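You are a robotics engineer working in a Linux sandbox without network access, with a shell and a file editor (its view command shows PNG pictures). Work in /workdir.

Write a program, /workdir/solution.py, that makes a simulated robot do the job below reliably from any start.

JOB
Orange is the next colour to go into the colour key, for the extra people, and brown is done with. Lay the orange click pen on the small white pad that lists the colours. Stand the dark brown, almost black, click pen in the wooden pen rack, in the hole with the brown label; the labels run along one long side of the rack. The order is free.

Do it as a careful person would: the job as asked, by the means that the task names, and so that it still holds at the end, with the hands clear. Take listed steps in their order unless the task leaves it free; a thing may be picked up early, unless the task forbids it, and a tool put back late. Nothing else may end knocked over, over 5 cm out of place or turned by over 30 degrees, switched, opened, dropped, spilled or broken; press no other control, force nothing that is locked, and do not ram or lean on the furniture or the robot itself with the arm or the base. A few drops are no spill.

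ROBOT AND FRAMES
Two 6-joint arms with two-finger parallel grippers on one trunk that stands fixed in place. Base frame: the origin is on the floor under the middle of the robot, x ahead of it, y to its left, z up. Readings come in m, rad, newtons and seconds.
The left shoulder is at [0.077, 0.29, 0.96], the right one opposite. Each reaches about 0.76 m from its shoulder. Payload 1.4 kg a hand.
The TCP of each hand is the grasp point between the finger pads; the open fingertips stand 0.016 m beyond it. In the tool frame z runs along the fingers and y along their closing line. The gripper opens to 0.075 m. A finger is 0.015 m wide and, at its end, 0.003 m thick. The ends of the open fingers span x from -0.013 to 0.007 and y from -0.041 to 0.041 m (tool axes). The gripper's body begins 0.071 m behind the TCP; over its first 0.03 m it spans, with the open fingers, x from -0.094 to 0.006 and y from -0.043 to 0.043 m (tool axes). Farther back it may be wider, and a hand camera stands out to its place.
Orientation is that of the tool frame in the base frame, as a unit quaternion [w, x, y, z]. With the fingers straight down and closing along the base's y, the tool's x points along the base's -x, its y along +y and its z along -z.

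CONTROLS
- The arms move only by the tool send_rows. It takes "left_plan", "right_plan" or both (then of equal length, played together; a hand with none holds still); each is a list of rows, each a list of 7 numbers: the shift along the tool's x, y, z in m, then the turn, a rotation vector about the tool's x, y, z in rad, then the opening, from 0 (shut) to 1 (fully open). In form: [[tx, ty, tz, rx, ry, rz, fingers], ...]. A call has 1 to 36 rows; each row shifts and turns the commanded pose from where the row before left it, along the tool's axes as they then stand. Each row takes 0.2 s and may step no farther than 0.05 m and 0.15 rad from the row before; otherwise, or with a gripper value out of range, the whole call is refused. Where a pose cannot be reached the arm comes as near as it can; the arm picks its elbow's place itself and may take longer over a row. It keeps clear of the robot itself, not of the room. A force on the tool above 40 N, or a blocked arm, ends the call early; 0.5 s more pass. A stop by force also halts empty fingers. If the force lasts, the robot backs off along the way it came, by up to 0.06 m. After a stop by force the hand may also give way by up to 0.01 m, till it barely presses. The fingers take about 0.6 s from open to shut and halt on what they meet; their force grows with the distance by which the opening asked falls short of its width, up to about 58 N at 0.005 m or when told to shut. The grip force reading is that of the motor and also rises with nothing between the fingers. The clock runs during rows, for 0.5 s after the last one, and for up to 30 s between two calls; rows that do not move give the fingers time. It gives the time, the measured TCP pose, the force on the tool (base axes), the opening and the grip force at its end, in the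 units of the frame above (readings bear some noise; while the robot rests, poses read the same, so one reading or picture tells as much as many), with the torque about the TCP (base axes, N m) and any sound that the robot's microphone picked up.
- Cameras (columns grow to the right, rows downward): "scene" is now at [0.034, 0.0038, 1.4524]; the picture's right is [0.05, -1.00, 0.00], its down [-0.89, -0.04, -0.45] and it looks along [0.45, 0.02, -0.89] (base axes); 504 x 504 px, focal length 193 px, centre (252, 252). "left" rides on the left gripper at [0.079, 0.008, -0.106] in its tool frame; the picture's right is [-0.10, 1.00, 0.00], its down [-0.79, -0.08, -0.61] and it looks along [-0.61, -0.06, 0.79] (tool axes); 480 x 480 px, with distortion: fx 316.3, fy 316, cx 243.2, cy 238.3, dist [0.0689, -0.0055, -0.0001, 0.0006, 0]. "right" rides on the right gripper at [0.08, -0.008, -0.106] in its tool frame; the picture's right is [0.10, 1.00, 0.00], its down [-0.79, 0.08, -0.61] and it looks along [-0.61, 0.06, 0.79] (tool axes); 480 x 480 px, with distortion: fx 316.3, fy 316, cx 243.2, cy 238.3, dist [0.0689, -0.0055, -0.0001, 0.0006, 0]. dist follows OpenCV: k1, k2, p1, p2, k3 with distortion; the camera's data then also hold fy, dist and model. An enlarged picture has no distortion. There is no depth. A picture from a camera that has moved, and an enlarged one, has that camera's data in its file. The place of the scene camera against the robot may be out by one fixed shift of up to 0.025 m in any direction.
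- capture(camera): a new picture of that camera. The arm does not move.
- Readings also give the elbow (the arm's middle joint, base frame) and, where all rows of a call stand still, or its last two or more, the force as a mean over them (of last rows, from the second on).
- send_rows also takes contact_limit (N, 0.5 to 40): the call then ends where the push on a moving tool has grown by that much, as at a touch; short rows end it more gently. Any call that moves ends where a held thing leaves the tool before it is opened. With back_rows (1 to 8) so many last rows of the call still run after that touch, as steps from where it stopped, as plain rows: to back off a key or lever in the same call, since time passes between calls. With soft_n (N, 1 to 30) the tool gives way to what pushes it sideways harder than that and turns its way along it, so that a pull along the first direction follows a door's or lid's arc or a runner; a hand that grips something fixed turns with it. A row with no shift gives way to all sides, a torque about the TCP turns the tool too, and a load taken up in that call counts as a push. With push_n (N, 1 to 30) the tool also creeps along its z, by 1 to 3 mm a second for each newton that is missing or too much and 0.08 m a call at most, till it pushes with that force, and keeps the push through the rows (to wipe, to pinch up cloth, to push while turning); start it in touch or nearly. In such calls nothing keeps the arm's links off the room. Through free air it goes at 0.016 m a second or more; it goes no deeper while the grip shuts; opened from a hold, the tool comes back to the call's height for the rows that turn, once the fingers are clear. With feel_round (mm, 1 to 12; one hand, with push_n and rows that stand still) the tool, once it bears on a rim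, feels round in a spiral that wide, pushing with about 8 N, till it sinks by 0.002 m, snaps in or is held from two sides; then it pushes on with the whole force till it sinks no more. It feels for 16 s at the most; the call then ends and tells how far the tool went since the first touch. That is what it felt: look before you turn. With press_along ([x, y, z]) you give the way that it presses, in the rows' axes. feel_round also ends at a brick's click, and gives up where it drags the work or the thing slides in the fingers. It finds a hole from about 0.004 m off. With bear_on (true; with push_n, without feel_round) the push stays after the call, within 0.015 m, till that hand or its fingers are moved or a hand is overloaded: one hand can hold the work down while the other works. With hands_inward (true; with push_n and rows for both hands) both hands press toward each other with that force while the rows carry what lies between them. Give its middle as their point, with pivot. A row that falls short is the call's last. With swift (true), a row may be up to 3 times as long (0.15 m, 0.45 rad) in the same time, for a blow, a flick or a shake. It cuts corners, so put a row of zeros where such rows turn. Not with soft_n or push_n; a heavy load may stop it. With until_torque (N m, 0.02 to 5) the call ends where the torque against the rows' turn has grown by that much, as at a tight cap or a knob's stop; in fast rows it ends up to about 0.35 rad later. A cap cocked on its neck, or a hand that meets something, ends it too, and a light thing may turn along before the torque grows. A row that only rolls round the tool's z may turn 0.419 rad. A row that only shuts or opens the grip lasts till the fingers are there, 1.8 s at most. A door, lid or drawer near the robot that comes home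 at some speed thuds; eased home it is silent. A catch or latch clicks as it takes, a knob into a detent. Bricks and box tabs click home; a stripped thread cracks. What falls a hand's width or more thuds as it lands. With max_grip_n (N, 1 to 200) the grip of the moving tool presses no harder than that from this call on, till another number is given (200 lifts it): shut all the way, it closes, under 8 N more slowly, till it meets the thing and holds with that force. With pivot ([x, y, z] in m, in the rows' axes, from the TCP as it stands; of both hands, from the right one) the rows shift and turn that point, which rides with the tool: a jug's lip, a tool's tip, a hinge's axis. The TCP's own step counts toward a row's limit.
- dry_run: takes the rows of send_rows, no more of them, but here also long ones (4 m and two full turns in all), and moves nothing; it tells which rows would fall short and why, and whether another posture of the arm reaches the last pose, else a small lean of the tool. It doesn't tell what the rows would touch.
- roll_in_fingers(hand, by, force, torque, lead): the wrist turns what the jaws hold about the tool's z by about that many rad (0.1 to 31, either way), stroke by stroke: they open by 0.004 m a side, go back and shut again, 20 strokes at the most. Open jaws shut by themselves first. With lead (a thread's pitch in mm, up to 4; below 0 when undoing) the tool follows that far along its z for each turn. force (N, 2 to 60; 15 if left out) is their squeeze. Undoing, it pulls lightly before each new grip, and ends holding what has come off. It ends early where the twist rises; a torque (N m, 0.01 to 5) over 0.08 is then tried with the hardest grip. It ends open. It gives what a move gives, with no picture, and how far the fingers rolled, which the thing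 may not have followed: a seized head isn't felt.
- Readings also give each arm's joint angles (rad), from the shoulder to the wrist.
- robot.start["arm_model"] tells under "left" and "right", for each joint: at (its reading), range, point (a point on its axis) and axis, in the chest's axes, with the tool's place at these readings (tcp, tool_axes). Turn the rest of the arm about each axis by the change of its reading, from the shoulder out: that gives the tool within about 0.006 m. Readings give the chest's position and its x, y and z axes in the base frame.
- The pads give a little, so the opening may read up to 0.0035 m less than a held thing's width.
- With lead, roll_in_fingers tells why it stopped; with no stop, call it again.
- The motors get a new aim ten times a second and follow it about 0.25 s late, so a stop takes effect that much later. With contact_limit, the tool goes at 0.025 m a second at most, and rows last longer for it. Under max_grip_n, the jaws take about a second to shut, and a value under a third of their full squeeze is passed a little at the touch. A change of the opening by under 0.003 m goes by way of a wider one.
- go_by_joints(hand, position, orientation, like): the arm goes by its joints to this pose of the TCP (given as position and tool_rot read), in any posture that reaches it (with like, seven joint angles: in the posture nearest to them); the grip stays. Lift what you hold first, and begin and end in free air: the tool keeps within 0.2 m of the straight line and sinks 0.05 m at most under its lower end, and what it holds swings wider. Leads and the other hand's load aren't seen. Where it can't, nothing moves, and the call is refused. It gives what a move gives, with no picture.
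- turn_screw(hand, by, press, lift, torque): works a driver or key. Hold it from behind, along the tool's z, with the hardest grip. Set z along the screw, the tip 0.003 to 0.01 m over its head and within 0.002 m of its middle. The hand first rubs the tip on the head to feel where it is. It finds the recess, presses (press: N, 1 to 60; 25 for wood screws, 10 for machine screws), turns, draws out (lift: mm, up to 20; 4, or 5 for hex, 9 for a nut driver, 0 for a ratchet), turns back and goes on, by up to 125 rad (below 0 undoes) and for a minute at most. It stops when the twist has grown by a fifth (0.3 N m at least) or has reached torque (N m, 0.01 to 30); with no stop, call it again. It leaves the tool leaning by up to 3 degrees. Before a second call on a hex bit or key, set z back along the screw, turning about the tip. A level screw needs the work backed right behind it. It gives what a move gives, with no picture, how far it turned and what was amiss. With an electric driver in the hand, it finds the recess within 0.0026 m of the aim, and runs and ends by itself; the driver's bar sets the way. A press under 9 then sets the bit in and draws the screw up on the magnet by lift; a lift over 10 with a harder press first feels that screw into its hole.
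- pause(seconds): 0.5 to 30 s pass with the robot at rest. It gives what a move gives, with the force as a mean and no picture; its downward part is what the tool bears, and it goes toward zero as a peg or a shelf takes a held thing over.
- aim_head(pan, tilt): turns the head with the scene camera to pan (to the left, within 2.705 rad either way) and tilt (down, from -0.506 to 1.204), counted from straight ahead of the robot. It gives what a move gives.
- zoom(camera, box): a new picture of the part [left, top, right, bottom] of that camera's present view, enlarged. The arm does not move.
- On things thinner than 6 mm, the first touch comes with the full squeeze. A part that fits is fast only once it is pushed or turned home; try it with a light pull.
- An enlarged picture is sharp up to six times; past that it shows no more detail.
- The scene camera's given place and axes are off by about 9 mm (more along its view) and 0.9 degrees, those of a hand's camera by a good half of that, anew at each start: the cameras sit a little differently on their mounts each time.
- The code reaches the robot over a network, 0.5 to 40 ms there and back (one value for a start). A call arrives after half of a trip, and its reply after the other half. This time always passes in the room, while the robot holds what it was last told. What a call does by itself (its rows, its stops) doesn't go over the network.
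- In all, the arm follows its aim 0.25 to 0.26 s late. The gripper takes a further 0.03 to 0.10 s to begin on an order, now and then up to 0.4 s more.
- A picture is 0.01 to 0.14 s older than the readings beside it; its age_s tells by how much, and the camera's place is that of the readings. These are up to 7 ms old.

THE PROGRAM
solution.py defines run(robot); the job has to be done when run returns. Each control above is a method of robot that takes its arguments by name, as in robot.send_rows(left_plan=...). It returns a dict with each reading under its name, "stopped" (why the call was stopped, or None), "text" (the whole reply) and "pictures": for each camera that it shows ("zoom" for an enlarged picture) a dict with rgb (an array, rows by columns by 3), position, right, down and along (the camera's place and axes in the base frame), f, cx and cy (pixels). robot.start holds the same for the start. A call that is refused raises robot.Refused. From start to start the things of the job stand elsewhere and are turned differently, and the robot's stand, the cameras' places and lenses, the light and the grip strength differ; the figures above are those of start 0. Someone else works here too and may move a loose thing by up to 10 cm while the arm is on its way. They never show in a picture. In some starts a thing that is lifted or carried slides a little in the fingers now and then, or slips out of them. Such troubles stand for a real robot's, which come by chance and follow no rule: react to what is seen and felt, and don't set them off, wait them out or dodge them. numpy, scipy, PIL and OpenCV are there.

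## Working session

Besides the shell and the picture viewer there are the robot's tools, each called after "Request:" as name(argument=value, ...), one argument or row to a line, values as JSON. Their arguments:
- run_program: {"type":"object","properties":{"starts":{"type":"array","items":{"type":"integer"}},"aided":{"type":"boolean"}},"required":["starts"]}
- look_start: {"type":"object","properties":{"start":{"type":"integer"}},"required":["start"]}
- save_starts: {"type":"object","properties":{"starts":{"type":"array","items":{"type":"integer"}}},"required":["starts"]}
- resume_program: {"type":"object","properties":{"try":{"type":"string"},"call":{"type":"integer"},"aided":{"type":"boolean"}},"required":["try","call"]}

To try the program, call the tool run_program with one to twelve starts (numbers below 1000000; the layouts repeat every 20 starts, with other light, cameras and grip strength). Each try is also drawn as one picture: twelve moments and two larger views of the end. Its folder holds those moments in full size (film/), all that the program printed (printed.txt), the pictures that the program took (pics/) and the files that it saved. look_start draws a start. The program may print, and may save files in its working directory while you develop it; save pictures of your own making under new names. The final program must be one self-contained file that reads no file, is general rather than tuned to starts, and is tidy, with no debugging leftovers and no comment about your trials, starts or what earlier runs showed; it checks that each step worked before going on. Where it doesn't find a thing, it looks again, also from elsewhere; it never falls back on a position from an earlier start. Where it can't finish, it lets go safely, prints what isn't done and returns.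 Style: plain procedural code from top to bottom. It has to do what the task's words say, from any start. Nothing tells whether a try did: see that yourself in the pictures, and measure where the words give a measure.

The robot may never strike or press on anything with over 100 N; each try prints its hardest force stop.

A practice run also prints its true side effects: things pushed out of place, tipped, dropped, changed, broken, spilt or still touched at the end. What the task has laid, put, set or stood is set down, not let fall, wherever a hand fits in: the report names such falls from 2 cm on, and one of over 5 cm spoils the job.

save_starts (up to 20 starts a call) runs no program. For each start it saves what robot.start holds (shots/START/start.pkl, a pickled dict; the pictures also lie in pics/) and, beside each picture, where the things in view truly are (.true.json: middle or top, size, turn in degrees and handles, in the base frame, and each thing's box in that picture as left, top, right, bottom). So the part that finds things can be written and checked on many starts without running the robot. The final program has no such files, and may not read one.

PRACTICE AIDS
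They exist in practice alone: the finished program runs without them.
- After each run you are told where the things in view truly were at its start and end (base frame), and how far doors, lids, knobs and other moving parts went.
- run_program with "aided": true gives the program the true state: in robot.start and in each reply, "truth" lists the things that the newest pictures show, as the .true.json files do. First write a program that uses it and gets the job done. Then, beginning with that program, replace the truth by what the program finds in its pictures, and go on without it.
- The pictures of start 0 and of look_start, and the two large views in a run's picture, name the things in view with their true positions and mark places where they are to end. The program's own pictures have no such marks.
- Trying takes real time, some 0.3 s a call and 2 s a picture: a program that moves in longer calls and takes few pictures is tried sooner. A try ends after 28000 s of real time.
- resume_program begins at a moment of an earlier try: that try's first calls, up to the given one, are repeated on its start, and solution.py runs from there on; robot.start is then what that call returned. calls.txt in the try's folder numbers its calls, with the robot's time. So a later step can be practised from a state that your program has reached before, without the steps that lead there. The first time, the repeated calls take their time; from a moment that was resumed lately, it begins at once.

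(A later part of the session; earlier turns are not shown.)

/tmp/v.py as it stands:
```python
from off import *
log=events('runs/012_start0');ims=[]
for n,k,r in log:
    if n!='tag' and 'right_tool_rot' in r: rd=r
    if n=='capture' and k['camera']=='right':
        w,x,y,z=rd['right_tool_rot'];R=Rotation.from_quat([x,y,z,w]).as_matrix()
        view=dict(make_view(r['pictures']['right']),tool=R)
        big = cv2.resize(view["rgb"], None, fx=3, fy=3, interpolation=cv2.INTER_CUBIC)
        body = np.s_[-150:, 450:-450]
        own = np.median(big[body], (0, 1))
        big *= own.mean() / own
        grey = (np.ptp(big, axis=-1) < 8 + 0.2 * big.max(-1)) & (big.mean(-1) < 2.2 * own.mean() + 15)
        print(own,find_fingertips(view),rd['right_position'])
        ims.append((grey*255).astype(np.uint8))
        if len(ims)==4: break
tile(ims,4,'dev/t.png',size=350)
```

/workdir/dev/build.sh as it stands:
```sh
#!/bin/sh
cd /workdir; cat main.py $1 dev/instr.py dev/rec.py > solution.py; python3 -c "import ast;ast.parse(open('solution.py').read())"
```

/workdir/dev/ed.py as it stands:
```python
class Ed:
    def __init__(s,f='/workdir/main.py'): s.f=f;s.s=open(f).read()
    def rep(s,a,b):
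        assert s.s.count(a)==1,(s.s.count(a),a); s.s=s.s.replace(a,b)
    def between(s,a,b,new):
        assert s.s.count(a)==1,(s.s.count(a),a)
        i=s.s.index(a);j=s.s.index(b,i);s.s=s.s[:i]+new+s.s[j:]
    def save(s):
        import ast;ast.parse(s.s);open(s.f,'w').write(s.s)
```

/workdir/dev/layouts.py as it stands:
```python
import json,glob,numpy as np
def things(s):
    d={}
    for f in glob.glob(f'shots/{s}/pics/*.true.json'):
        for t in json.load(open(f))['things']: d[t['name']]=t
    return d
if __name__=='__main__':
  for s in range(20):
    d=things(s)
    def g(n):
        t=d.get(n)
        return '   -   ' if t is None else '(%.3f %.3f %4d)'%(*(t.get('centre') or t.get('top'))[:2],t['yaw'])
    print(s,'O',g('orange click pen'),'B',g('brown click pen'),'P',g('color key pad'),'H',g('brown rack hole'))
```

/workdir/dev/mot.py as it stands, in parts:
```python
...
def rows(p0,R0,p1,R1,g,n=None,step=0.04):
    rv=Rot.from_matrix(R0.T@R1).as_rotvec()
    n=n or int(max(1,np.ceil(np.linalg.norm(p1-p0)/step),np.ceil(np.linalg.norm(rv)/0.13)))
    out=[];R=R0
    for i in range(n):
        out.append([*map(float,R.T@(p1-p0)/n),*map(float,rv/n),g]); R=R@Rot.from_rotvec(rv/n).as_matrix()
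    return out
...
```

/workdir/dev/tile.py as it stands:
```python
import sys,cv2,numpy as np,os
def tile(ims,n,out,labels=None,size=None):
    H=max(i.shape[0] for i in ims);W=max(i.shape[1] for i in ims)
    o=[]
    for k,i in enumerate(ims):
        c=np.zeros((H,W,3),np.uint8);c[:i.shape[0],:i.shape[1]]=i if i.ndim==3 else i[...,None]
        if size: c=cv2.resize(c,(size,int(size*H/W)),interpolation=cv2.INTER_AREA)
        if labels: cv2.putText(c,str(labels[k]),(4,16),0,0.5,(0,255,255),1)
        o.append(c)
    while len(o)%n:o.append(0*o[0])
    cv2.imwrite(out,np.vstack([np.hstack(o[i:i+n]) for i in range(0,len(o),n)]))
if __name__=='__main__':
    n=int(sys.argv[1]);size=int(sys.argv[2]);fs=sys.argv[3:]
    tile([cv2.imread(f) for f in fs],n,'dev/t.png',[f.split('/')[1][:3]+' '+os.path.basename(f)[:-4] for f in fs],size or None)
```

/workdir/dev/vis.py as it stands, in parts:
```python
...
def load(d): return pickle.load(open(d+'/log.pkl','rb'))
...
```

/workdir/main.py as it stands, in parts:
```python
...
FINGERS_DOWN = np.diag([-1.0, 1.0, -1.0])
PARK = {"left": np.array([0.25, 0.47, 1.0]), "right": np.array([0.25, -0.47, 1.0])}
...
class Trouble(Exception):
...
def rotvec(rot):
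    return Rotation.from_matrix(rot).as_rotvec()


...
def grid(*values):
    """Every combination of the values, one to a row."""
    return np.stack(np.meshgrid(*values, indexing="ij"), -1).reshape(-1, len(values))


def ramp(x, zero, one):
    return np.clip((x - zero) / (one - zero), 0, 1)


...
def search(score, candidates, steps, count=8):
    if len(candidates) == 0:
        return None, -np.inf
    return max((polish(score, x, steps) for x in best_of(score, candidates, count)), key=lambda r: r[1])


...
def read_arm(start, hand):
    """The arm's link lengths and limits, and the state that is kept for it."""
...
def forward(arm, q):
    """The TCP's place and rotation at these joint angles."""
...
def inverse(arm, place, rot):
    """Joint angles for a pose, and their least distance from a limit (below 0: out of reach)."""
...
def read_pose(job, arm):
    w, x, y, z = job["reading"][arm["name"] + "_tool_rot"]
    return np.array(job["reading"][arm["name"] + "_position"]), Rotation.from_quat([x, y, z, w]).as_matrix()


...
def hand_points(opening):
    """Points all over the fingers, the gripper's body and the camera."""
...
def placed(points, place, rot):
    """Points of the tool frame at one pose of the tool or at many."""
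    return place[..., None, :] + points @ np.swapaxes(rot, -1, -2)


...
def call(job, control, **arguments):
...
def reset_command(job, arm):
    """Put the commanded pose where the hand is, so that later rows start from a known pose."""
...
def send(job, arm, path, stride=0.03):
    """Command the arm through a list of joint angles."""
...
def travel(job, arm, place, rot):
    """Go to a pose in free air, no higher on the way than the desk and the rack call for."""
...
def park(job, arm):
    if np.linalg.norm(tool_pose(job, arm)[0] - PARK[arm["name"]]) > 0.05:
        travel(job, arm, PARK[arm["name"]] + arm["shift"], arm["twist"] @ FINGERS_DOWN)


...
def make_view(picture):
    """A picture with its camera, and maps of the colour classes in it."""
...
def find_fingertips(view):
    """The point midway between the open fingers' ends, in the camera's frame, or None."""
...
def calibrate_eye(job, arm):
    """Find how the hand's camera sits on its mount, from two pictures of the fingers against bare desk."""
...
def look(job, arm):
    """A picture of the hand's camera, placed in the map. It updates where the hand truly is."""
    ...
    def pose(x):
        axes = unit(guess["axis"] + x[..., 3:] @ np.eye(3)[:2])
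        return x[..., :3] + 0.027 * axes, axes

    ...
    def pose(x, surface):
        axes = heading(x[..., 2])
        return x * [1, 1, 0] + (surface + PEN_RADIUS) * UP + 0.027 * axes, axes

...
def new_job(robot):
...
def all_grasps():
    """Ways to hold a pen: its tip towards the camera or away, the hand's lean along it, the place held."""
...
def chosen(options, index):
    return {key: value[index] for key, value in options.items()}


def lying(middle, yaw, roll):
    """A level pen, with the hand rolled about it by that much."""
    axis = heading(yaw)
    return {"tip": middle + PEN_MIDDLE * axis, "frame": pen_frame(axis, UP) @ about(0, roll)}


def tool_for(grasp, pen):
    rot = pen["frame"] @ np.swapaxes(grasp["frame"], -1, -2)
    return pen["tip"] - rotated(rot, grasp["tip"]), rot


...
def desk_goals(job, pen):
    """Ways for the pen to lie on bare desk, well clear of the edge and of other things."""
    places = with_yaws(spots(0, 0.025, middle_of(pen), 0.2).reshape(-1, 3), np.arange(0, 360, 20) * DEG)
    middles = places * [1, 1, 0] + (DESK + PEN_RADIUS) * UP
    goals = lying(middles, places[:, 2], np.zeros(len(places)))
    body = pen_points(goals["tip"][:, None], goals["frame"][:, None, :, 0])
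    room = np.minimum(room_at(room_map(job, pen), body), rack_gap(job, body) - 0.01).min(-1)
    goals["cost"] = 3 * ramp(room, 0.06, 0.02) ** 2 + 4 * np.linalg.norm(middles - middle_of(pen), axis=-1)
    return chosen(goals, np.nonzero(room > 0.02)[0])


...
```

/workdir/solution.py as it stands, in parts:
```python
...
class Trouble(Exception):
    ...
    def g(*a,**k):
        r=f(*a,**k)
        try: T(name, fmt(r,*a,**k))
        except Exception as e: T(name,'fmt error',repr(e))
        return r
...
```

View /workdir/dev/t.png

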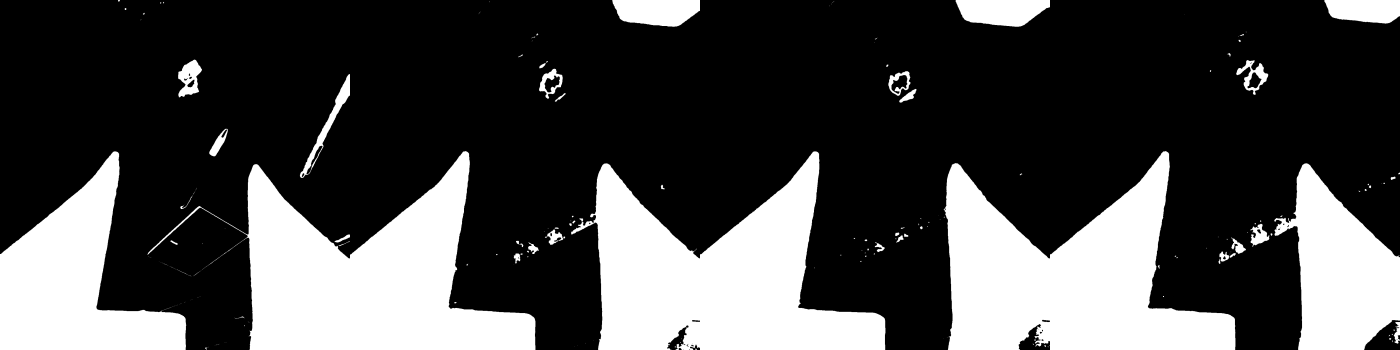

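```bash
cd /workdir; cat > /tmp/e1.py <<'EOF'
from ed import Ed
e=Ed()
e.rep('''    body = np.s_[-150:, 450:-450]
    own = np.median(big[body], (0, 1))
''','''    own = np.median(big[-150:], (0, 1))
''')
e.rep('''    hand = labels == np.bincount(labels[body].ravel(), minlength=2)[1:].argmax() + 1
''','''    hand = (labels > 0) & (np.bincount(labels[-300:].ravel(), minlength=labels.max() + 1) > 20000)[labels]
''')
e.rep('''    for spot in places[np.argsort(cost)[:8]]:
        travel(job, arm, spot, FINGERS_DOWN)
''','''    for _ in range(8):
        spot = places[cost.argmin()]
        cost += np.linalg.norm(places - spot, axis=-1) < 0.05
        travel(job, arm, spot, FINGERS_DOWN)
''')
e.save()
EOF
dev/py /tmp/e1.py; dev/py /tmp/v.py; cat > /tmp/w.py <<'EOF'
from off import *
log=[e for e in pickle.load(open('runs/012_start2/log.pkl','rb')) if e[0]!='tag']
st=log[0][2];arm=read_arm(st,'right')
for i in (71,72,74,75,76):
    n,k,r=log[i];print(i,n,list(k),len(k.get('right_plan',[])));print(r['text'][:700] if i in(75,) else r.get('right_joint angles'))
print(np.array(log[75][1]['right_plan']));print(arm['limits'])
# fingertips on all start pictures
for s in range(20):
    st=pickle.load(open(f'shots/{s}/start.pkl','rb'));o=[]
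    for h in PARK:
        w,x,y,z=st[h+'_tool_rot'];v=dict(make_view(st['pictures'][h]),tool=Rotation.from_quat([x,y,z,w]).as_matrix())
        t=find_fingertips(v);o.append(None if t is None else (t*1000).round())
    print(s,*o)
EOF
dev/py /tmp/w.py
```

```text
[48.5776 48.8638 48.6222] [ 0.0054 -0.0089  0.131 ] [0.3968, -0.1706, 0.9328]
[47.1582 46.971  45.9231] [ 0.0054 -0.0091  0.1309] [0.2805, -0.4709, 0.9287]
[46.2715 46.1802 45.1974] [ 0.0053 -0.0092  0.1312] [0.2804, -0.4429, 0.9289]
[45.0128 44.9093 43.9595] [ 0.0054 -0.0092  0.1308] [0.279, -0.5, 0.9299]
71 send_rows ['right_plan'] 36
[1.105, 0.394, 0.0, 1.915, 0.848, 1.901, -1.279]
72 send_rows ['right_plan'] 1
[1.155, 0.407, 0.0, 1.918, 0.831, 1.908, -1.299]
74 send_rows ['right_plan'] 3
[1.154, 0.511, 0.0, 1.997, 0.653, 1.895, -1.319]
75 send_rows ['right_plan'] 11
time_s: 251.3
left_position: [0.3425, 0.2277, 0.9623]
left_tool_rot: [0.161, 0.65, 0.72, -0.182]
left_wrist_force: [1.7, -0.3, 0.2]
left_ft_torque: [0.05, 0.05, -0.01]
left_width: 0.075
left_grip_force: 0.1
left_joint angles: [0.113, 0.054, 0.0, 1.836, 1.196, 1.084, -1.342]
left_elbow: [0.0916, 0.2957, 1.2216]
right_position: [0.276, -0.0402, 0.7927]
right_tool_rot: [0.036, 0.934, -0.317, 0.161]
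right_wrist_force: [-1.3, -3.8, 1.5]
right_ft_torque: [-0.01, 0.07, -0.01]
right_width: 0.03
right_grip_force: 0.0
right_joint angles: [1.159, 0.569, 0.0, 1.997, 0.623, 1.899, -1.319]
right_elbow: [0.1246, -0.152, 1.183]
right hand out of reach, approached as far as the arm can: row 1 (row 1: the arm
76 send_rows ['right_plan'] 36
[-0.569, 0.086, 0.0, 1.709, 1.365, 1.58, -0.644]
[[-0.0077 -0.0018  0.0159 -0.0081  0.012  -0.0043  0.4   ]
 [ 0.0063  0.0047 -0.0057  0.0211 -0.0207  0.0094  0.4   ]
 [-0.0057 -0.0042  0.0055 -0.0196  0.0192 -0.0087  0.4   ]
 [ 0.0054  0.004  -0.0049  0.018  -0.0177  0.0081  0.4   ]
 [-0.0048 -0.0036  0.0046 -0.0165  0.0162 -0.0074  0.4   ]
 [ 0.0044  0.0033 -0.0041  0.015  -0.0147  0.0067  0.4   ]
 [-0.0039 -0.0029  0.0038 -0.0135  0.0132 -0.006   0.4   ]
 [ 0.0035  0.0027 -0.0033  0.0119 -0.0117  0.0053  0.4   ]
 [-0.0031 -0.0023  0.0029 -0.0104  0.0102 -0.0046  0.4   ]
 [ 0.0026  0.002  -0.0024  0.0089 -0.0087  0.004   0.4   ]
 [-0.0012 -0.0009  0.0011 -0.0041  0.0039 -0.0018  0.4   ]]
[[-2.5831 -1.5359  0.0349 -1.5359  0.0349 -2.0595]
 [ 3.0194  2.0595  3.0543  1.5359  3.1067  2.0595]]
0 None [  5.  -9. 131.]
1 [ -3. -10. 153.] [  2. -18. 136.]
2 [ -6. -16. 151.] [  2. -18. 139.]
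3 [ -3. -18. 155.] [  2. -16. 145.]
4 [  2. -20. 138.] [ -1. -14. 128.]
5 [ -2. -20. 154.] [  3. -14. 141.]
6 [ -1. -17. 143.] [  0. -16. 145.]
7 [ -1. -13. 142.] [  5. -16. 139.]
8 [  6. -21. 137.] [  0. -12. 141.]
9 [  0. -16. 137.] [  2. -14. 156.]
10 [  1. -14. 144.] [  5. -22. 141.]
11 [ -5. -16. 149.] [  6. -11. 137.]
12 [  7. -20. 143.] [ -0. -12. 146.]
13 None [ -3. -14. 139.]
14 None [ -0. -17. 150.]
15 [ -2. -16. 142.] [  3. -16. 135.]
16 [ -8. -19. 149.] [ -6. -18. 140.]
17 [ -5. -13. 149.] [  2. -13. 139.]
18 [  8. -16. 144.] [  6. -18. 141.]
19 [ -3.  -3. 143.] [ -1. -16. 139.]
```

```bash
cd /workdir; cat > /tmp/w.py <<'EOF'
from off import *
log=[e for e in pickle.load(open('runs/012_start2/log.pkl','rb')) if e[0]!='tag']
t=log[75][2]['text'];print(t[t.index('right hand out'):][:600])
for i in range(86,97):
    n,k,r=log[i];print(i,n,r.get('right_joint angles'),r.get('right_position'),r.get('right_elbow'))
EOF
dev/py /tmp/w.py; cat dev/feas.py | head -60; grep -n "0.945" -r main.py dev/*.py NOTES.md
```

```text
right hand out of reach, approached as far as the arm can: row 1 (row 1: the arm would meet the robot's body; short by 0.003 m and 0.0 rad)
right joints allow a turn about the tool's z of: [3.491, 0.0]
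chest position: [0.0002, 0.0, 0.96]
chest axes: [[1.0, 0.0, 0.0], [0.0, 1.0, 0.0], [0.0, 0.0, 1.0]]
head pan, tilt: [-0.002, 1.031]
86 capture None None None
87 send_rows [1.1, 0.407, 0.0, 1.897, 0.857, 1.878, -1.288] [0.2904, -0.0472, 0.8635] [0.1162, -0.19, 1.2001]
88 send_rows [1.148, 0.414, 0.0, 1.906, 0.841, 1.89, -1.307] [0.2798, -0.0362, 0.8607] [0.1116, -0.1835, 1.1989]
89 capture None None None
90 send_rows [1.148, 0.524, 0.0, 1.974, 0.658, 1.89, -1.316] [0.2809, -0.0345, 0.8102] [0.1215, -0.1605, 1.1878]
91 send_rows [1.152, 0.567, 0.0, 2.002, 0.604, 1.895, -1.316] [0.2781, -0.0394, 0.7916] [0.1226, -0.1536, 1.1835]
92 send_rows [1.15, 0.565, 0.0, 2.0, 0.6, 1.895, -1.323] [0.2796, -0.038, 0.7923] [0.1269, -0.1527, 1.1843]
93 send_rows [1.154, 0.559, 0.0, 2.009, 0.6, 1.894, -1.321] [0.278, -0.0391, 0.7928] [0.1236, -0.154, 1.1823]
94 capture None None None
95 send_rows [1.15, 0.606, 0.0, 1.997, 0.574, 1.897, -1.306] [0.2795, -0.0381, 0.7803] [0.1305, -0.1435, 1.177]
96 send_rows [1.152, 0.609, 0.0, 1.993, 0.578, 1.901, -1.302] [0.2791, -0.0382, 0.7803] [0.1305, -0.1435, 1.177]
import pickle,json,sys;sys.path.insert(0,'dev')
from kin import *
np.set_printoptions(precision=4,suppress=True,linewidth=200)
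for s in (0,2,6):
  d=pickle.load(open(f'shots/{s}/start.pkl','rb'))
  for h in('left','right'):
    a=make_arm(d,h);q=np.array(d[h+'_joint angles'])[[0,1,3,4,5,6]];p,R=pose(d,h)
    p2,R2,_=fk(a,q);print(h,{k:v for k,v in a.items() if k!='lim'} if s==0 else '',p2-p,Rot.from_matrix(R2.T@R).as_rotvec(),ik(a,p,R)-q)
arms={h:make_arm(d,h) for h in('left','right')}
def frame(dirv,back,flip,t):
    # dirv: tip direction, back: unit vector from pen toward the hand
    z=-back*np.cos(t)+dirv*np.sin(t);x=flip*(dirv*np.cos(t)+back*np.sin(t));return np.c_[x,np.cross(z,x),z]
t=np.radians(25)
for hole in([0.412,0.21],[0.306,0.175],[0.377,0.104],[0.377,0.246]):
  print('hole',hole)
  for h in arms:
    for flip in(1,-1):
        line=''
        for az in range(-180,180,15):
            b=np.array([np.cos(np.radians(az)),np.sin(np.radians(az)),0]);R=frame(np.array([0,0,-1.]),b,flip,t)
            m=min(margin(arms[h],ik(arms[h],np.r_[hole,z]-0.012*R[:,2],R)) for z in(0.853,0.93))
            line+=f'{az}:{m:.2f} ' if m>0.05 else ''
        print('  ',h,flip,line)
for pen in([0.3,0.05],[0.3,-0.09],[0.5,0.03],[0.38,-0.13]):
  print('pen',pen)
  for h in arms:
    for flip in(1,-1):
        line=''
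        for az in range(-180,180,10):
            dv=np.array([np.cos(np.radians(az)),np.sin(np.radians(az)),0]);R=frame(dv,np.array([0,0,1.]),flip,t)
            m=min(margin(arms[h],ik(arms[h],np.r_[pen,z]-0.015*dv-0.012*R[:,2],R)) for z in(0.765,0.83))
            line+='#' if m>0.2 else '+' if m>0.08 else '.'
        print(f'   {h:6}{flip:3}',line)
main.py:190:    return q, np.minimum(slack, (0.945 - cosine) * 2)
```

```bash
cd /workdir; cat > /tmp/probe.py <<'EOF'

def run(robot):
    import pickle
    job = new_job(robot); rng = np.random.default_rng(1); out = []; g = all_grasps()
    for arm in job["arms"].values(): park(job, arm)
    for arm in job["arms"].values():
        s = np.sign(PARK[arm["name"]][1])
        travel(job, arm, np.array([0.36, s*0.1, 0.9]), FINGERS_DOWN)
        n = 0
        while n < 110:
            gr = chosen(g, rng.integers(len(g["tip"]))); yaw = rng.uniform(-np.pi, np.pi); y = rng.uniform(-0.18, 0.18); z = rng.choice([0.765, 0.765, 0.845])
            xs = np.arange(0.39, 0.15, -0.008)
            P, R = tool_for(gr, lying(np.c_[xs, 0*xs+y, 0*xs+z], 0*xs+yaw, 0*xs))
            q, sl = inverse(arm, P, R); ok = sl > 0.06
            if not ok[0] or ok[:18].sum() < 18: continue
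            m = len(ok) if ok.all() else ok.argmin()
            qs = list(np.linspace(arm["q"], q[0], 6)[1:-1]) + list(q[:m])
            p, r = forward(arm, arm["q"]); rows = []
            for qq in qs:
                p2, r2 = forward(arm, qq); rows.append([*(r.T @ (p2 - p)).tolist(), *rotvec(r.T @ r2).tolist(), 0.4]); p, r = p2, r2
            try: t = robot.dry_run(**{arm["name"] + "_plan": rows})["text"]
            except robot.Refused as e: t = 'REFUSED ' + str(e)
            out.append((arm["name"], np.array(qs), t)); n += 1
        park(job, arm)
    pickle.dump((robot.start["arm_model"], robot.start["chest position"], out), open("probe.pkl", "wb"))
EOF
cat main.py /tmp/probe.py > solution.py
```

```text
(no output)
```

Request:
run_program(
  starts=[0],
  aided=true,
)

```text
start 0: the program ran to its end; ended at 42 s after 230 calls; force stops 0; side effects: none; picture: runs/013_start0/film.png
truly, at the start (base frame, m): orange click pen middle [0.498, -0.135, 0.765], turned 164.0 degrees; color key pad middle [0.655, -0.121, 0.763], turned 59.0 degrees; brown click pen middle [0.418, -0.001, 0.765], turned -179.0 degrees; brown rack hole top [0.412, 0.21, 0.77], turned -45.0 degrees; pen rack middle [0.403, 0.219, 0.789], turned -45.0 degrees; orange pen clip middle [0.541, -0.148, 0.772], turned to -0.0 degrees (shut 0.0, open 9.0); brown pen clip middle [0.462, 0.0, 0.772], turned to -0.0 degrees (shut 0.0, open 9.0); brown pen button middle [0.482, 0.0, 0.765], slid to -0.0 (shut 0.0, open 0.008); lime green pen button middle [0.574, 0.121, 0.765], slid to -0.0 (shut 0.0, open 0.008); blue pen button middle [0.587, 0.134, 0.765], slid to 0.0035 (shut 0.0, open 0.008); blue pen clip middle [0.595, 0.119, 0.769], turned to -0.0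 degrees (shut 0.0, open 9.0); lime green pen clip middle [0.594, 0.116, 0.765], turned to -0.0 degrees (shut 0.0, open 9.0); coaster middle [0.438, 0.382, 0.763], turned -45.0 degrees; lime green click pen middle [0.627, 0.085, 0.765], turned -34.0 degrees; blue click pen middle [0.635, 0.097, 0.765], turned -37.0 degrees; notepad middle [0.347, 0.495, 0.763], turned -48.0 degrees
truly, at the end (base frame, m): orange click pen middle [0.498, -0.135, 0.765], turned 164.0 degrees; color key pad middle [0.655, -0.121, 0.763], turned 59.0 degrees; brown click pen middle [0.418, -0.001, 0.765], turned -179.0 degrees; brown rack hole top [0.412, 0.21, 0.77], turned -45.0 degrees; yellow pencil middle [0.264, 0.568, 0.763], turned 48.0 degrees; notepad middle [0.347, 0.495, 0.763], turned -48.0 degrees; eraser middle [0.191, 0.587, 0.766], turned 35.0 degrees; coaster middle [0.438, 0.382, 0.763], turned -45.0 degrees; pen rack middle [0.403, 0.219, 0.789], turned -45.0 degrees; teal click pen middle [0.564, 0.314, 0.765], turned 49.0 degrees; purple click pen middle [0.578, 0.311, 0.765], turned 48.0 degrees; red click pen middle [0.578, 0.29, 0.765], turned 52.0 degrees
truly, parts that move: orange pen clip turns from 0 (shut) to 9 (open) degrees: -0 at the start, -0 to -0 on the way, -0 at the end; brown pen clip turns from 0 (shut) to 9 (open) degrees: -0 at the start, -0 to -0 on the way, -0 at the end; brown pen button slides from 0 (shut) to 8 (open) mm: -0 at the start, -0 to -0 on the way, -0 at the end; lime green pen button slides from 0 (shut) to 8 (open) mm: -0 at the start, -0 to -0 on the way, -0 at the end; blue pen button slides from 0 (shut) to 8 (open) mm: 3.5 at the start, 3.5 to 3.5 on the way, 3.5 at the end; blue pen clip turns from 0 (shut) to 9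 (open) degrees: -0 at the start, -0 to -0 on the way, -0 at the end; lime green pen clip turns from 0 (shut) to 9 (open) degrees: -0 at the start, -0 to -0 on the way, -0 at the end
```

```bash
cd /workdir; cat > /tmp/w.py <<'EOF'
from off import *
import re,collections
m,c,out=pickle.load(open('runs/013_start0/probe.pkl','rb'))
for h,q,t in out[:6]: print(h,len(q),t[:420],'\n')
print(collections.Counter(re.sub(r'[-\d.]+','#',x) for h,q,t in out for x in re.findall(r'row \d+: ([^;)]*)',t)))
EOF
dev/py /tmp/w.py
```

```text
right 34 right hand would fall short: row 30, 31, 32, 33, 34 (row 30: the arm would meet the robot's body; short by 0.008 m and 0.0 rad; no clear posture reaches the last pose from here) 

right 25 every row is in reach 

right 34 right hand would fall short: row 34 (row 34: the arm would meet the robot's body; short by 0.008 m and 0.0 rad; no clear posture reaches the last pose from here; it does with the tool turned by [-0.227, 0.14, 0.0] rad about the base axes) 

right 34 right hand would fall short: row 23, 24, 25, 26, 27, 28, 29, 30, 31, 32, 33, 34 (row 23: the arm would meet the robot's body; short by 0.01 m and 0.0 rad; no clear posture reaches the last pose from here) 

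right 34 right hand would fall short: row 20, 21, 22, 23, 24, 25, 26, 27, 28, 29, 30, 31, 32, 33, 34 (row 20: the arm would meet the robot's body; short by 0.008 m and 0.0 rad; no clear posture reaches the last pose from here) 

right 34 right hand would fall short: row 29, 30, 31, 32, 33, 34 (row 29: the arm would meet the robot's body; short by 0.008 m and 0.0 rad; no clear posture reaches the last pose from here; it does with the tool turned by [0.087, 0.524, 0.052] rad about the base axes) 

Counter({"the arm would meet the robot's body": 207})
```

```bash
cd /workdir; cat > /tmp/w.py <<'EOF'
from off import *
import re,collections
m,c,out=pickle.load(open('runs/013_start0/probe.pkl','rb'))
arms={h:read_arm({'arm_model':m,'chest position':c},h) for h in PARK}
print(arms['right']['tool'],arms['right']['wrist'])
B=[];OK=[]
for h,q,t in out:
    k=re.search(r'\(row (\d+):',t)
    if k and int(k[1])>5: B.append((h,(q[int(k[1])-1]+q[int(k[1])-2])/2))
    elif not k: OK.append((h,q[-1]))
print(len(B),len(OK))
pts=hand_points(0.03)
rows=[]
for h,q in B:
    p,R=forward(arms[h],q);cl=placed(pts,p,R);j=cl[:,0].argmin();w=p-R@arms[h]['tool']
    rows.append(np.r_[cl[j],pts[j],w,q[0]])
rows=np.array(rows);print(np.percentile(rows,[0,5,25,50,75,95,100],axis=0).round(3))
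# fit: spheres on the hand against a trunk box
P,R=map(np.array,zip(*[forward(arms[h],q) for h,q in B]))
def gap(x,P,R):
    s=x[:12].reshape(3,4);cl=placed(s[:,:3],P,R)
    o=np.stack([cl[...,0]-0.1,np.maximum(np.abs(cl[...,1])-x[12],0),np.maximum(x[13]-cl[...,2],0)],-1)
    return (np.linalg.norm(o,axis=-1)-s[:,3]).min(-1)
f=least_squares(lambda x:gap(x,P,R),[-0.06,0,-0.1,0.06, 0.07,0,-0.1,0.05, -0.04,0,-0.2,0.06,0.2,0.7],loss='soft_l1',f_scale=0.003)
print(f.x.round(3),np.percentile(f.fun,[0,5,25,50,75,95,100]))
P2,R2=map(np.array,zip(*[forward(arms[h],q) for h,q in OK]));print(gap(f.x,P2,R2).round(3))
EOF
dev/py /tmp/w.py
```

```text
[ 0.0433 -0.0001  0.1665] 0.07399030448475986
207 13
[[ 0.025 -0.261  0.821 -0.094 -0.05  -0.124  0.108 -0.255  0.908  0.002]
 [ 0.069 -0.158  0.829 -0.094 -0.05  -0.124  0.14  -0.167  0.908  0.564]
 [ 0.105 -0.077  0.857 -0.094 -0.022 -0.124  0.204 -0.082  0.939  0.841]
 [ 0.15  -0.005  0.882  0.096  0.022 -0.1    0.23   0.008  0.946  0.995]
 [ 0.165  0.058  0.921  0.096  0.022 -0.092  0.25   0.073  1.009  1.121]
 [ 0.175  0.149  0.964  0.096  0.05  -0.071  0.269  0.141  1.028  1.299]
 [ 0.177  0.265  0.979  0.096  0.05  -0.071  0.279  0.3    1.028  1.46 ]]
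[-0.039 -0.006  0.011  0.12   0.122  0.011 -0.215  0.01  -0.044  0.134 -0.288  0.011  0.327  0.7  ] [-0.0533 -0.0356 -0.0061 -0.0002  0.0073  0.0251  0.0458]
[ 0.025 -0.01   0.032  0.002  0.008 -0.011  0.006  0.01  -0.011  0.019 -0.001 -0.009  0.013]
```

```bash
cd /workdir; cat >> /tmp/w.py <<'EOF'
print('----')
import itertools
best=[]
rng=np.random.default_rng(0)
def gap(x,P,R):
    s=x[:16].reshape(4,4);cl=placed(s[:,:3],P,R)
    o=np.stack([np.maximum(cl[...,0]-x[18],0),np.maximum(np.abs(cl[...,1])-x[16],0),np.maximum(x[17]-cl[...,2],0)],-1)
    return (np.linalg.norm(o,axis=-1)-s[:,3]).min(-1)
for it in range(60):
    x0=np.r_[-0.06,0,-0.1,0.07, 0.07,0,-0.1,0.07, -0.04,0,-0.17,0.07, 0,0,-0.02,0.06,0.1,0.85,0.1]+rng.normal(0,0.02,19)
    f=least_squares(lambda x:np.r_[gap(x,P,R),(x[18]-0.1),0.02*(x[:16].reshape(4,4)[:,3]-0.08)],x0,loss='soft_l1',f_scale=0.003);best.append((f.cost,f.x,f.fun))
best.sort(key=lambda b:b[0])
for c,x,fun in best[:3]: print(round(c,5),x.round(3),np.percentile(fun[:-5],[0,5,25,50,75,95,100]))
x=best[0][1];print(gap(x,P2,R2).round(3))
g=gap(x,P,R)
for i in np.argsort(-g)[:8]: print(B[i][0],B[i][1].round(2),P[i].round(3),g[i].round(3))
EOF
dev/py /tmp/w.py | sed -n '/----/,$p'
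```

```text
----
0.0 [-0.42  -0.177  0.138  0.     0.289 -0.039 -0.153  0.    -0.034  0.174 -0.165  0.    -0.015 -0.015 -0.007  0.08   0.549  0.472  0.1  ] [-0. -0. -0. -0. -0. -0.  0.]
0.0 [-0.078 -0.26  -0.11   0.     0.468  0.072 -0.14   0.    -0.095  0.263 -0.198  0.    -0.023 -0.002  0.02   0.08   0.388  0.621  0.1  ] [-0. -0. -0. -0. -0. -0.  0.]
0.0 [-0.143  0.158 -0.114  0.     0.402  0.002 -0.215  0.    -0.131 -0.137 -0.067  0.    -0.019 -0.019 -0.021  0.079  0.531  0.72   0.1  ] [-0. -0. -0. -0. -0. -0.  0.]
[-0.    -0.     0.058 -0.    -0.    -0.    -0.    -0.    -0.    -0.    -0.    -0.    -0.   ]
right [ 1.25  0.93  1.44  0.84  2.   -1.4 ] [0.295 0.068 0.775] 0.0
left [ 1.23  0.99  1.33  1.03  1.96 -1.05] [ 0.283 -0.041  0.775] 0.0
right [ 0.56  0.26  2.45  0.5   1.14 -1.72] [ 0.244 -0.149  0.776] 0.0
left [ 1.07  0.44  2.24 -0.03  1.38 -0.34] [ 0.225 -0.036  0.775] 0.0
left [ 1.18  0.76  1.59  0.54  1.48 -0.37] [ 0.226 -0.105  0.776] 0.0
left [0.94 0.64 2.01 0.38 1.15 1.83] [ 0.198 -0.068  0.775] -0.0
left [ 0.88  0.23  2.63 -0.3   1.36 -0.32] [0.235 0.052 0.775] -0.0
right [ 0.73  0.28  2.44  0.26  1.07 -1.26] [ 0.233 -0.086  0.775] -0.0
```

```bash
cd /workdir; sed -i '/^print(.----.)/,$d' /tmp/w.py; cat >> /tmp/w.py <<'EOF'
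print('----')
best=[]
rng=np.random.default_rng(0)
Q=np.array([q for h,q in B]);S=np.array([np.sign(PARK[h][1]) for h,q in B])
def gap(x,P,R):
    s=x[:16].reshape(4,4);cl=placed(s[:,:3],P,R)
    o=np.stack([cl[...,0]-0.1,np.abs(cl[...,1])-x[16],np.maximum(x[17]-cl[...,2],cl[...,2]-x[18])],-1)
    return (np.linalg.norm(np.maximum(o,0),axis=-1)+np.minimum(o.max(-1),0)-s[:,3]).min(-1)
for it in range(40):
    x0=np.r_[-0.06,0,-0.1,0.07, 0.07,0,-0.1,0.07, -0.04,0,-0.17,0.07, 0,0,-0.02,0.06,0.15,0.85,1.0]+rng.normal(0,0.02,19)
    f=least_squares(lambda x:np.r_[gap(x,P,R),0.02*(x-x0)],x0,loss='soft_l1',f_scale=0.003);best.append((f.cost,f.x,f.fun))
best.sort(key=lambda b:b[0])
for c,x,fun in best[:3]: print(round(c,5),x.round(3),np.percentile(fun[:-19],[0,5,25,50,75,95,100]))
x=best[0][1];print(gap(x,P2,R2).round(3))
g=gap(x,P,R)
for i in np.argsort(-g)[:6]: print(B[i][0],B[i][1].round(2),P[i].round(3),g[i].round(3))
im=np.full((500,1500,3),255,np.uint8)
for r in rows:
    col=(0,0,255) if r[3]>0.02 else (255,0,0)
    cv2.circle(im,(int(250+r[1]*800),int(480-r[0]*2400)),3,col,-1);cv2.circle(im,(int(520+(r[2]-0.8)*2400),int(480-r[0]*2400)),3,col,-1);cv2.circle(im,(int(1250+r[7]*800),int(480-(r[6]-0.1)*2400)),3,col,-1)
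cv2.imwrite('dev/t.png',im)
EOF
dev/py /tmp/w.py | sed -n '/----/,$p'
```

```text
----
0.00026 [-0.095 -0.006 -0.088  0.042  0.     0.567  0.011  0.244 -0.013  0.014 -0.207  0.366  0.001 -0.684  0.011  0.244  0.801  1.009  0.602] [-0.0089 -0.0001 -0.0001 -0.      0.      0.0001  0.023 ]
0.00026 [-0.013  0.013 -0.205  0.369  0.     0.565  0.011  0.249 -0.063 -0.003 -0.148  0.051  0.001 -0.678  0.011  0.249  0.795  1.015  0.597] [-0.0088 -0.0001 -0.0001 -0.      0.      0.0001  0.0229]
0.00026 [ 0.001 -0.679  0.011  0.248 -0.013  0.013 -0.203  0.367 -0.02  -0.007 -0.155  0.056  0.     0.565  0.011  0.248  0.797  1.014  0.598] [-0.0089 -0.0001 -0.0001 -0.      0.      0.0001  0.0228]
[ 0.     0.009  0.    -0.    -0.     0.006  0.013  0.     0.009 -0.    -0.     0.013 -0.   ]
right [1.07 0.8  1.53 0.56 1.93 0.96] [0.305 0.094 0.776] 0.023
left [0.79 0.33 2.38 0.09 1.98 0.85] [0.308 0.103 0.775] 0.011
left [1.11 0.96 1.22 0.8  1.78 0.91] [ 0.276 -0.133  0.776] 0.006
left [1.15 0.73 1.69 0.76 1.49 1.12] [ 0.168 -0.063  0.776] 0.004
left [0.95 0.22 2.48 0.35 1.72 1.05] [0.189 0.102 0.776] 0.002
left [0.88 0.48 2.11 0.39 1.98 1.17] [0.304 0.054 0.776] 0.001
```

View /workdir/dev/t.png

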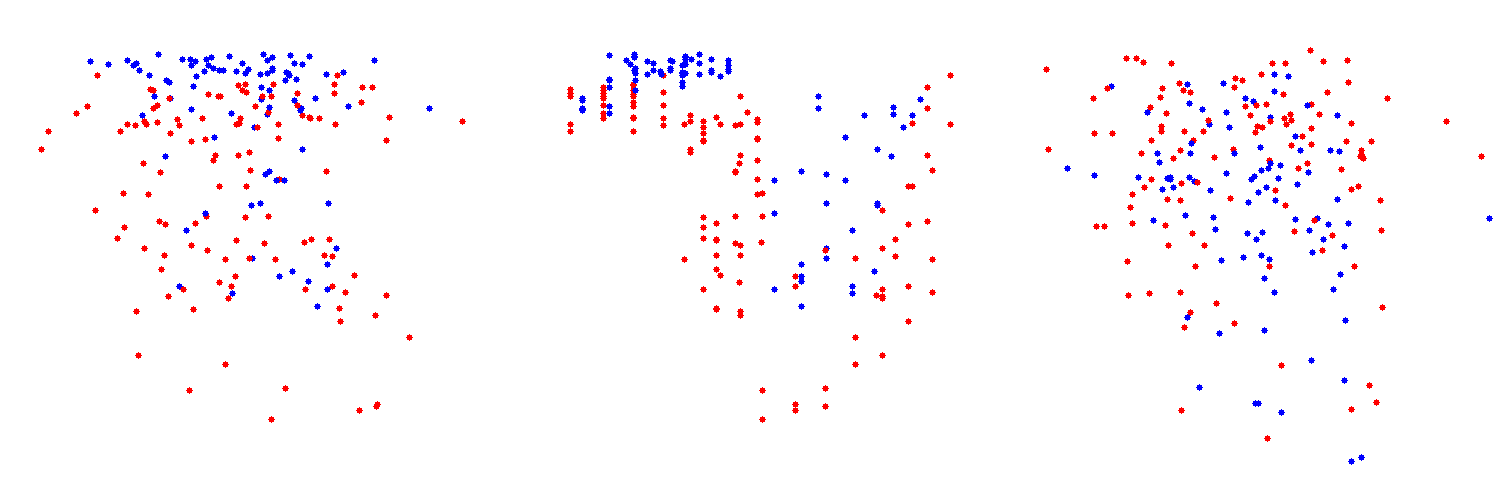

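```bash
cd /workdir; sed -i '/^print(.----.)/,$d' /tmp/w.py; cat >> /tmp/w.py <<'EOF'
print('----')
res=[]
for name,pp in (('hand',pts),('hand+back',np.r_[pts,grid([-0.094,0.006],[-0.05,0.05],[-0.135])]),('hand+back2',np.r_[pts,grid([-0.085,0.0],[-0.04,0.04],[-0.17])])):
  cl=placed(pp,P,R)
  for X0 in np.arange(0.10,0.17,0.01):
    for Z0 in np.arange(0.82,0.95,0.01):
        g=np.hypot(np.maximum(cl[...,0]-X0,0),np.maximum(cl[...,2]-Z0,0)).min(-1)
        res.append((np.percentile(g,99)-np.percentile(g,30),name,X0.round(2),Z0.round(2),np.percentile(g,[0,10,30,50,90,99,100]).round(3)))
for r in sorted(res,key=lambda r:r[0])[:6]: print(r)
EOF
dev/py /tmp/w.py | sed -n '/----/,$p'
```

```text
----
(np.float64(0.006545908059725111), 'hand+back', np.float64(0.17), np.float64(0.89), array([0.   , 0.   , 0.   , 0.   , 0.003, 0.007, 0.007]))
(np.float64(0.006545908059725111), 'hand+back', np.float64(0.17), np.float64(0.9), array([0.   , 0.   , 0.   , 0.   , 0.003, 0.007, 0.007]))
(np.float64(0.006545908059725111), 'hand+back', np.float64(0.17), np.float64(0.91), array([0.   , 0.   , 0.   , 0.   , 0.003, 0.007, 0.007]))
(np.float64(0.006545908059725111), 'hand+back', np.float64(0.17), np.float64(0.92), array([0.   , 0.   , 0.   , 0.   , 0.003, 0.007, 0.007]))
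(np.float64(0.006545908059725111), 'hand+back', np.float64(0.17), np.float64(0.93), array([0.   , 0.   , 0.   , 0.   , 0.003, 0.007, 0.007]))
(np.float64(0.006545908059725111), 'hand+back', np.float64(0.17), np.float64(0.94), array([0.   , 0.   , 0.   , 0.   , 0.003, 0.007, 0.007]))
```

```bash
cd /workdir; sed -i 's/g=np.hypot(np.maximum(cl\[...,0\]-X0,0),np.maximum(cl\[...,2\]-Z0,0)).min(-1)/o=cl[...,::2]-[X0,Z0];g=(np.linalg.norm(np.maximum(o,0),axis=-1)+np.minimum(o.max(-1),0)).min(-1)/; s/np.percentile(g,30),name/np.percentile(g,20),name/' /tmp/w.py; dev/py /tmp/w.py | sed -n '/----/,$p' | sed 's/np.float64//g'
```

```text
----
((0.019703860297122164), 'hand', (0.17), (0.88), array([-0.03 , -0.02 , -0.009, -0.005,  0.005,  0.007,  0.009]))
((0.019703860297122164), 'hand+back2', (0.17), (0.88), array([-0.03 , -0.02 , -0.009, -0.005,  0.005,  0.007,  0.009]))
((0.020876351918162138), 'hand+back', (0.17), (0.88), array([-0.03 , -0.02 , -0.01 , -0.005,  0.005,  0.007,  0.009]))
((0.021056941053691804), 'hand', (0.17), (0.87), array([-0.027, -0.015, -0.007, -0.001,  0.006,  0.011,  0.012]))
((0.021056941053691804), 'hand+back', (0.17), (0.87), array([-0.027, -0.015, -0.007, -0.001,  0.006,  0.011,  0.012]))
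((0.021056941053691804), 'hand+back2', (0.17), (0.87), array([-0.027, -0.015, -0.007, -0.001,  0.006,  0.011,  0.012]))
```

```bash
cd /workdir; cat > /tmp/e1.py <<'EOF'
from ed import Ed
e=Ed()
e.rep('''JOINTS = [0, 1''','''TRUNK_FRONT, TRUNK_TOP = 0.178, 0.89
JOINTS = [0, 1''')
e.between('def reset_command(job, arm):','def send(','''def reset_command(job, arm):
    """Put the commanded pose where the hand is, or just above, so that later rows start from a known pose."""
    place, rot = read_pose(job, arm)
    x, y, z, w = Rotation.from_matrix(rot).as_quat().tolist()
    for goal in place + [[0, 0, 0], [0, 0, 0.02], [0.015, 0, 0.04], [-0.015, 0, 0.04], [0, 0, 0]]:
        arm["q"] = inverse(arm, goal, rot)[0]
        with suppress(Trouble):
            call(job, "go_by_joints", hand=arm["name"], position=goal.tolist(), orientation=[w, x, y, z],
                 like=job["reading"][arm["name"] + "_joint angles"])
            return


''')
e.rep('''import cv2
import numpy''','''from contextlib import suppress

import cv2
import numpy''')
e.rep('''    tight = ramp(slack[able], 0.35, 0.08) ** 2 + ramp(gap, 0.035, 0.006) ** 2 + ramp(height, 0.04, 0.022) ** 2
    cost[able] = np.where((gap > 0.006) & (height > 0.022), 3 * tight, np.inf)
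''','''    as_read = placed(points[points[:, 2] < -0.07], place[able] - arm["shift"], arm["twist"].T @ rot[able])
    trunk = np.maximum(as_read[..., 0] - TRUNK_FRONT, as_read[..., 2] - TRUNK_TOP).min(-1)
    tight = (ramp(slack[able], 0.35, 0.08) ** 2 + ramp(gap, 0.035, 0.006) ** 2 + ramp(height, 0.04, 0.022) ** 2
             + ramp(trunk, 0.03, 0.005) ** 2)
    cost[able] = np.where((gap > 0.006) & (height > 0.022) & (trunk > 0.005), 3 * tight, np.inf)
''')
e.rep('''                    calibrate_eye(job, arm)
                    park(job, arm)
''','''                    calibrate_eye(job, arm)
                    look(job, arm)
                    park(job, arm)
''')
e.save()
EOF
dev/py /tmp/e1.py; cat dev/t_plan.py
```

```text
import sys,pickle,time;sys.path[:0]=['.','dev']
from main import *
import main
from layouts import things
np.set_printoptions(precision=3,suppress=True,linewidth=200)
def fake(s):
    d=things(s);st=pickle.load(open(f'shots/{s}/start.pkl','rb'))
    job={'arms':{h:read_arm(st,h) for h in('right','left')},'standing':None}
    job['hole']=np.r_[d['brown rack hole']['top'][:2],RACK_TOP];job['rack']=np.r_[job['hole'][:2]-0.013*heading(np.array(-45*DEG))[:2],-45*DEG]
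    p=d['color key pad'];job['pad']=np.r_[p['centre'][:2],(p['yaw']+90)*DEG]
    job['pens']={}
    for c in('orange','brown'):
        t=d[c+' click pen'];a=heading(np.array(t['yaw']*DEG));job['pens'][c]={'tip':np.array(t['centre'])+0.067*a,'axis':a}
    cells=spots(DESK,CELL);bare=(cells[...,0]+cells[...,1]>0.23)&(rack_gap(job,cells)>0)&(np.abs(in_thing(job['pad'],cells))>PAD_HALF).any(-1)
    job['bare0']=bare.copy()
    for p in job['pens'].values():
        for q in pen_points(p['tip'],p['axis']): bare&=np.linalg.norm(cells-q,axis=-1)>0.01
    job['bare']=bare
    return job
for s in range(20):
    job=fake(s);out=''
    for c in('orange','brown'):
        t=time.time()
        if c=='brown': job['bare']=job['bare0']
        try: arm,g,roll,stop=plan_move(job,c)
        except Trouble as e: out+=str(e);continue
        ax=g['frame'][:,0];f=np.sign(ax[0]);out+=f" | {c[0]} {arm['name']:5} f{f:+.0f} lean{np.degrees(np.arcsin(ax[2]*f)):4.0f} s{np.linalg.norm(g['tip']-PINCH)*1000:4.0f} roll{roll/DEG:4.0f}"
        if stop is not None: out+=f" via {(stop['tip']-PEN_MIDDLE*stop['frame'][:,0])[:2]} {yaw_of(stop['frame'][:,0])/DEG:.0f} c{stop['cost']:.1f}"
        elif c=='orange':
            G=pad_goals(job);cost=pose_cost(job,arm,*tool_for(g,G),CARRY)+G['cost'];k=cost.argmin();fr=G['frame'][k]
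            out+=f" pad c{cost[k]:.1f} turn{((yaw_of(fr[:,0])-job['pad'][2])/DEG+90)%180-90:4.0f} roll{np.degrees(np.arcsin(fr[2,1])):4.0f} off{in_thing(job['pad'],G['tip'][k]-PEN_MIDDLE*fr[:,0])*1000}"
        out+=f' {time.time()-t:.1f}s'
    print(s,out)
```

```bash
cd /workdir; sed -i "s/'standing':None}/'standing':None,'detours':{'orange':0,'brown':0}}/; s/cells\[...,0\]+cells\[...,1\]>0.23/cells[...,0]+cells[...,1]>job['hole'][:2].sum()-0.30/; s/^for s in range(20):/for s in range(20) if __name__=='__main__' else []:/" dev/t_plan.py; sed -i 's/3 \* ramp(room, 0.06, 0.02) \*\* 2 + 4/3 * ramp(room, 0.07, 0.025) ** 2 + 4/; s/np.nonzero(room > 0.02)\[0\]/np.nonzero(room > 0.025)[0]/' main.py; dev/py dev/t_plan.py | cut -c1-200
```

```text
0  | o right f+1 lean -35 s  55 roll   0 pad c0.4 turn  15 roll  -8 off[0. 0.] 1.2s | b right f+1 lean  -5 s  70 roll   0 via [ 0.42  -0.001] -40 c1.0 2.6s
1  | o right f-1 lean -25 s  80 roll   0 pad c0.3 turn  15 roll   8 off[0. 0.] 2.6s | b left  f+1 lean  -5 s  70 roll   0 via [0.37  0.005] 140 c1.3 2.8s
2  | o right f+1 lean -20 s  70 roll   0 pad c0.4 turn -15 roll   8 off[0. 0.] 3.2s | b right f+1 lean  -5 s  70 roll   0 via [ 0.332 -0.026] 140 c0.9 2.3s
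3  | o right f-1 lean -20 s  70 roll   0 pad c0.0 turn  -0 roll   0 off[0. 0.] 2.9s | b right f+1 lean  20 s  80 roll   0 0.4s
4  | o right f+1 lean   0 s  70 roll   0 pad c0.2 turn   0 roll   8 off[-0.  0.] 3.3s | b right f-1 lean   0 s  70 roll   0 via [ 0.32  -0.014] 140 c1.0 2.3s
5  | o right f-1 lean -20 s  70 roll   0 pad c0.0 turn   0 roll   0 off[-0.  0.] 3.4s | b left  f+1 lean   0 s  80 roll   0 via [0.287 0.085] 140 c0.9 2.9s
6  | o right f-1 lean -30 s  55 roll   0 pad c0.8 turn   0 roll  16 off[0. 0.] 1.9s | b right f-1 lean -15 s  70 roll   0 via [ 0.474 -0.058] 100 c1.1 2.9s
7  | o right f-1 lean -20 s  70 roll   0 pad c0.2 turn   0 roll  -8 off[0. 0.] 2.7s | b left  f-1 lean   0 s  70 roll   0 via [0.391 0.081] -20 c1.1 2.4s
8  | o right f+1 lean  20 s 105 roll   7 pad c0.1 turn   0 roll   0 off[0. 0.] 6.4s | b right f+1 lean  20 s  80 roll   0 0.6s
9  | o right f-1 lean -30 s  80 roll   0 pad c0.2 turn   0 roll   8 off[ 0. -0.] 1.9s | b right f-1 lean -10 s  80 roll   0 via [0.375 0.011] -40 c1.0 2.7s
10  | o right f+1 lean  -5 s  70 roll   0 pad c0.0 turn   0 roll   0 off[0. 0.] 5.5s | b right f+1 lean  -5 s  70 roll   0 via [0.309 0.069] 140 c0.9 2.5s
11  | o right f-1 lean -30 s  80 roll   0 pad c0.0 turn   0 roll   0 off[0. 0.] 1.6s | b right f-1 lean  -5 s  70 roll   0 via [ 0.314 -0.014] 140 c1.0 2.4s
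12  | o right f-1 lean -25 s  80 roll   0 pad c0.3 turn   0 roll   8 off[0. 0.] 2.1s | b right f+1 lean  20 s  80 roll   0 0.4s
13  | o right f+1 lean -25 s  55 roll   0 pad c0.2 turn   0 roll   8 off[0. 0.] 1.8s | b right f+1 lean  20 s  80 roll   0 2.5s
14  | o right f-1 lean -20 s  70 roll  -7 pad c0.0 turn   0 roll   0 off[0. 0.] 3.3s | b right f-1 lean   0 s  70 roll   0 via [ 0.383 -0.083] -60 c1.2 2.2s
15  | o right f+1 lean -15 s  25 roll  -7 pad c0.1 turn   0 roll   0 off[0. 0.] 4.2s | b right f-1 lean   0 s  70 roll   0 via [ 0.425 -0.053] -40 c1.1 2.4s
16  | o right f-1 lean -30 s  80 roll   0 pad c0.1 turn -15 roll   0 off[0. 0.] 2.2s | b right f+1 lean  20 s  80 roll   0 0.7s
17  | o right f-1 lean -20 s  80 roll   0 pad c0.1 turn -15 roll   0 off[0. 0.] 2.6s | b right f+1 lean   0 s  70 roll   0 via [ 0.403 -0.101] 120 c1.1 2.4s
18  | o right f-1 lean -25 s  80 roll   0 pad c0.0 turn   0 roll   0 off[0. 0.] 2.1s | b left  f-1 lean -15 s  70 roll   0 via [ 0.42  -0.035] -40 c1.3 2.1s
19  | o right f-1 lean  -5 s  80 roll   0 pad c0.0 turn   0 roll   0 off[ 0. -0.] 4.6s | b right f-1 lean   5 s 105 roll   0 via [ 0.302 -0.015] 140 c1.2 2.5s
```

```bash
cd /workdir; dev/build.sh
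```

```text
(no output)
```

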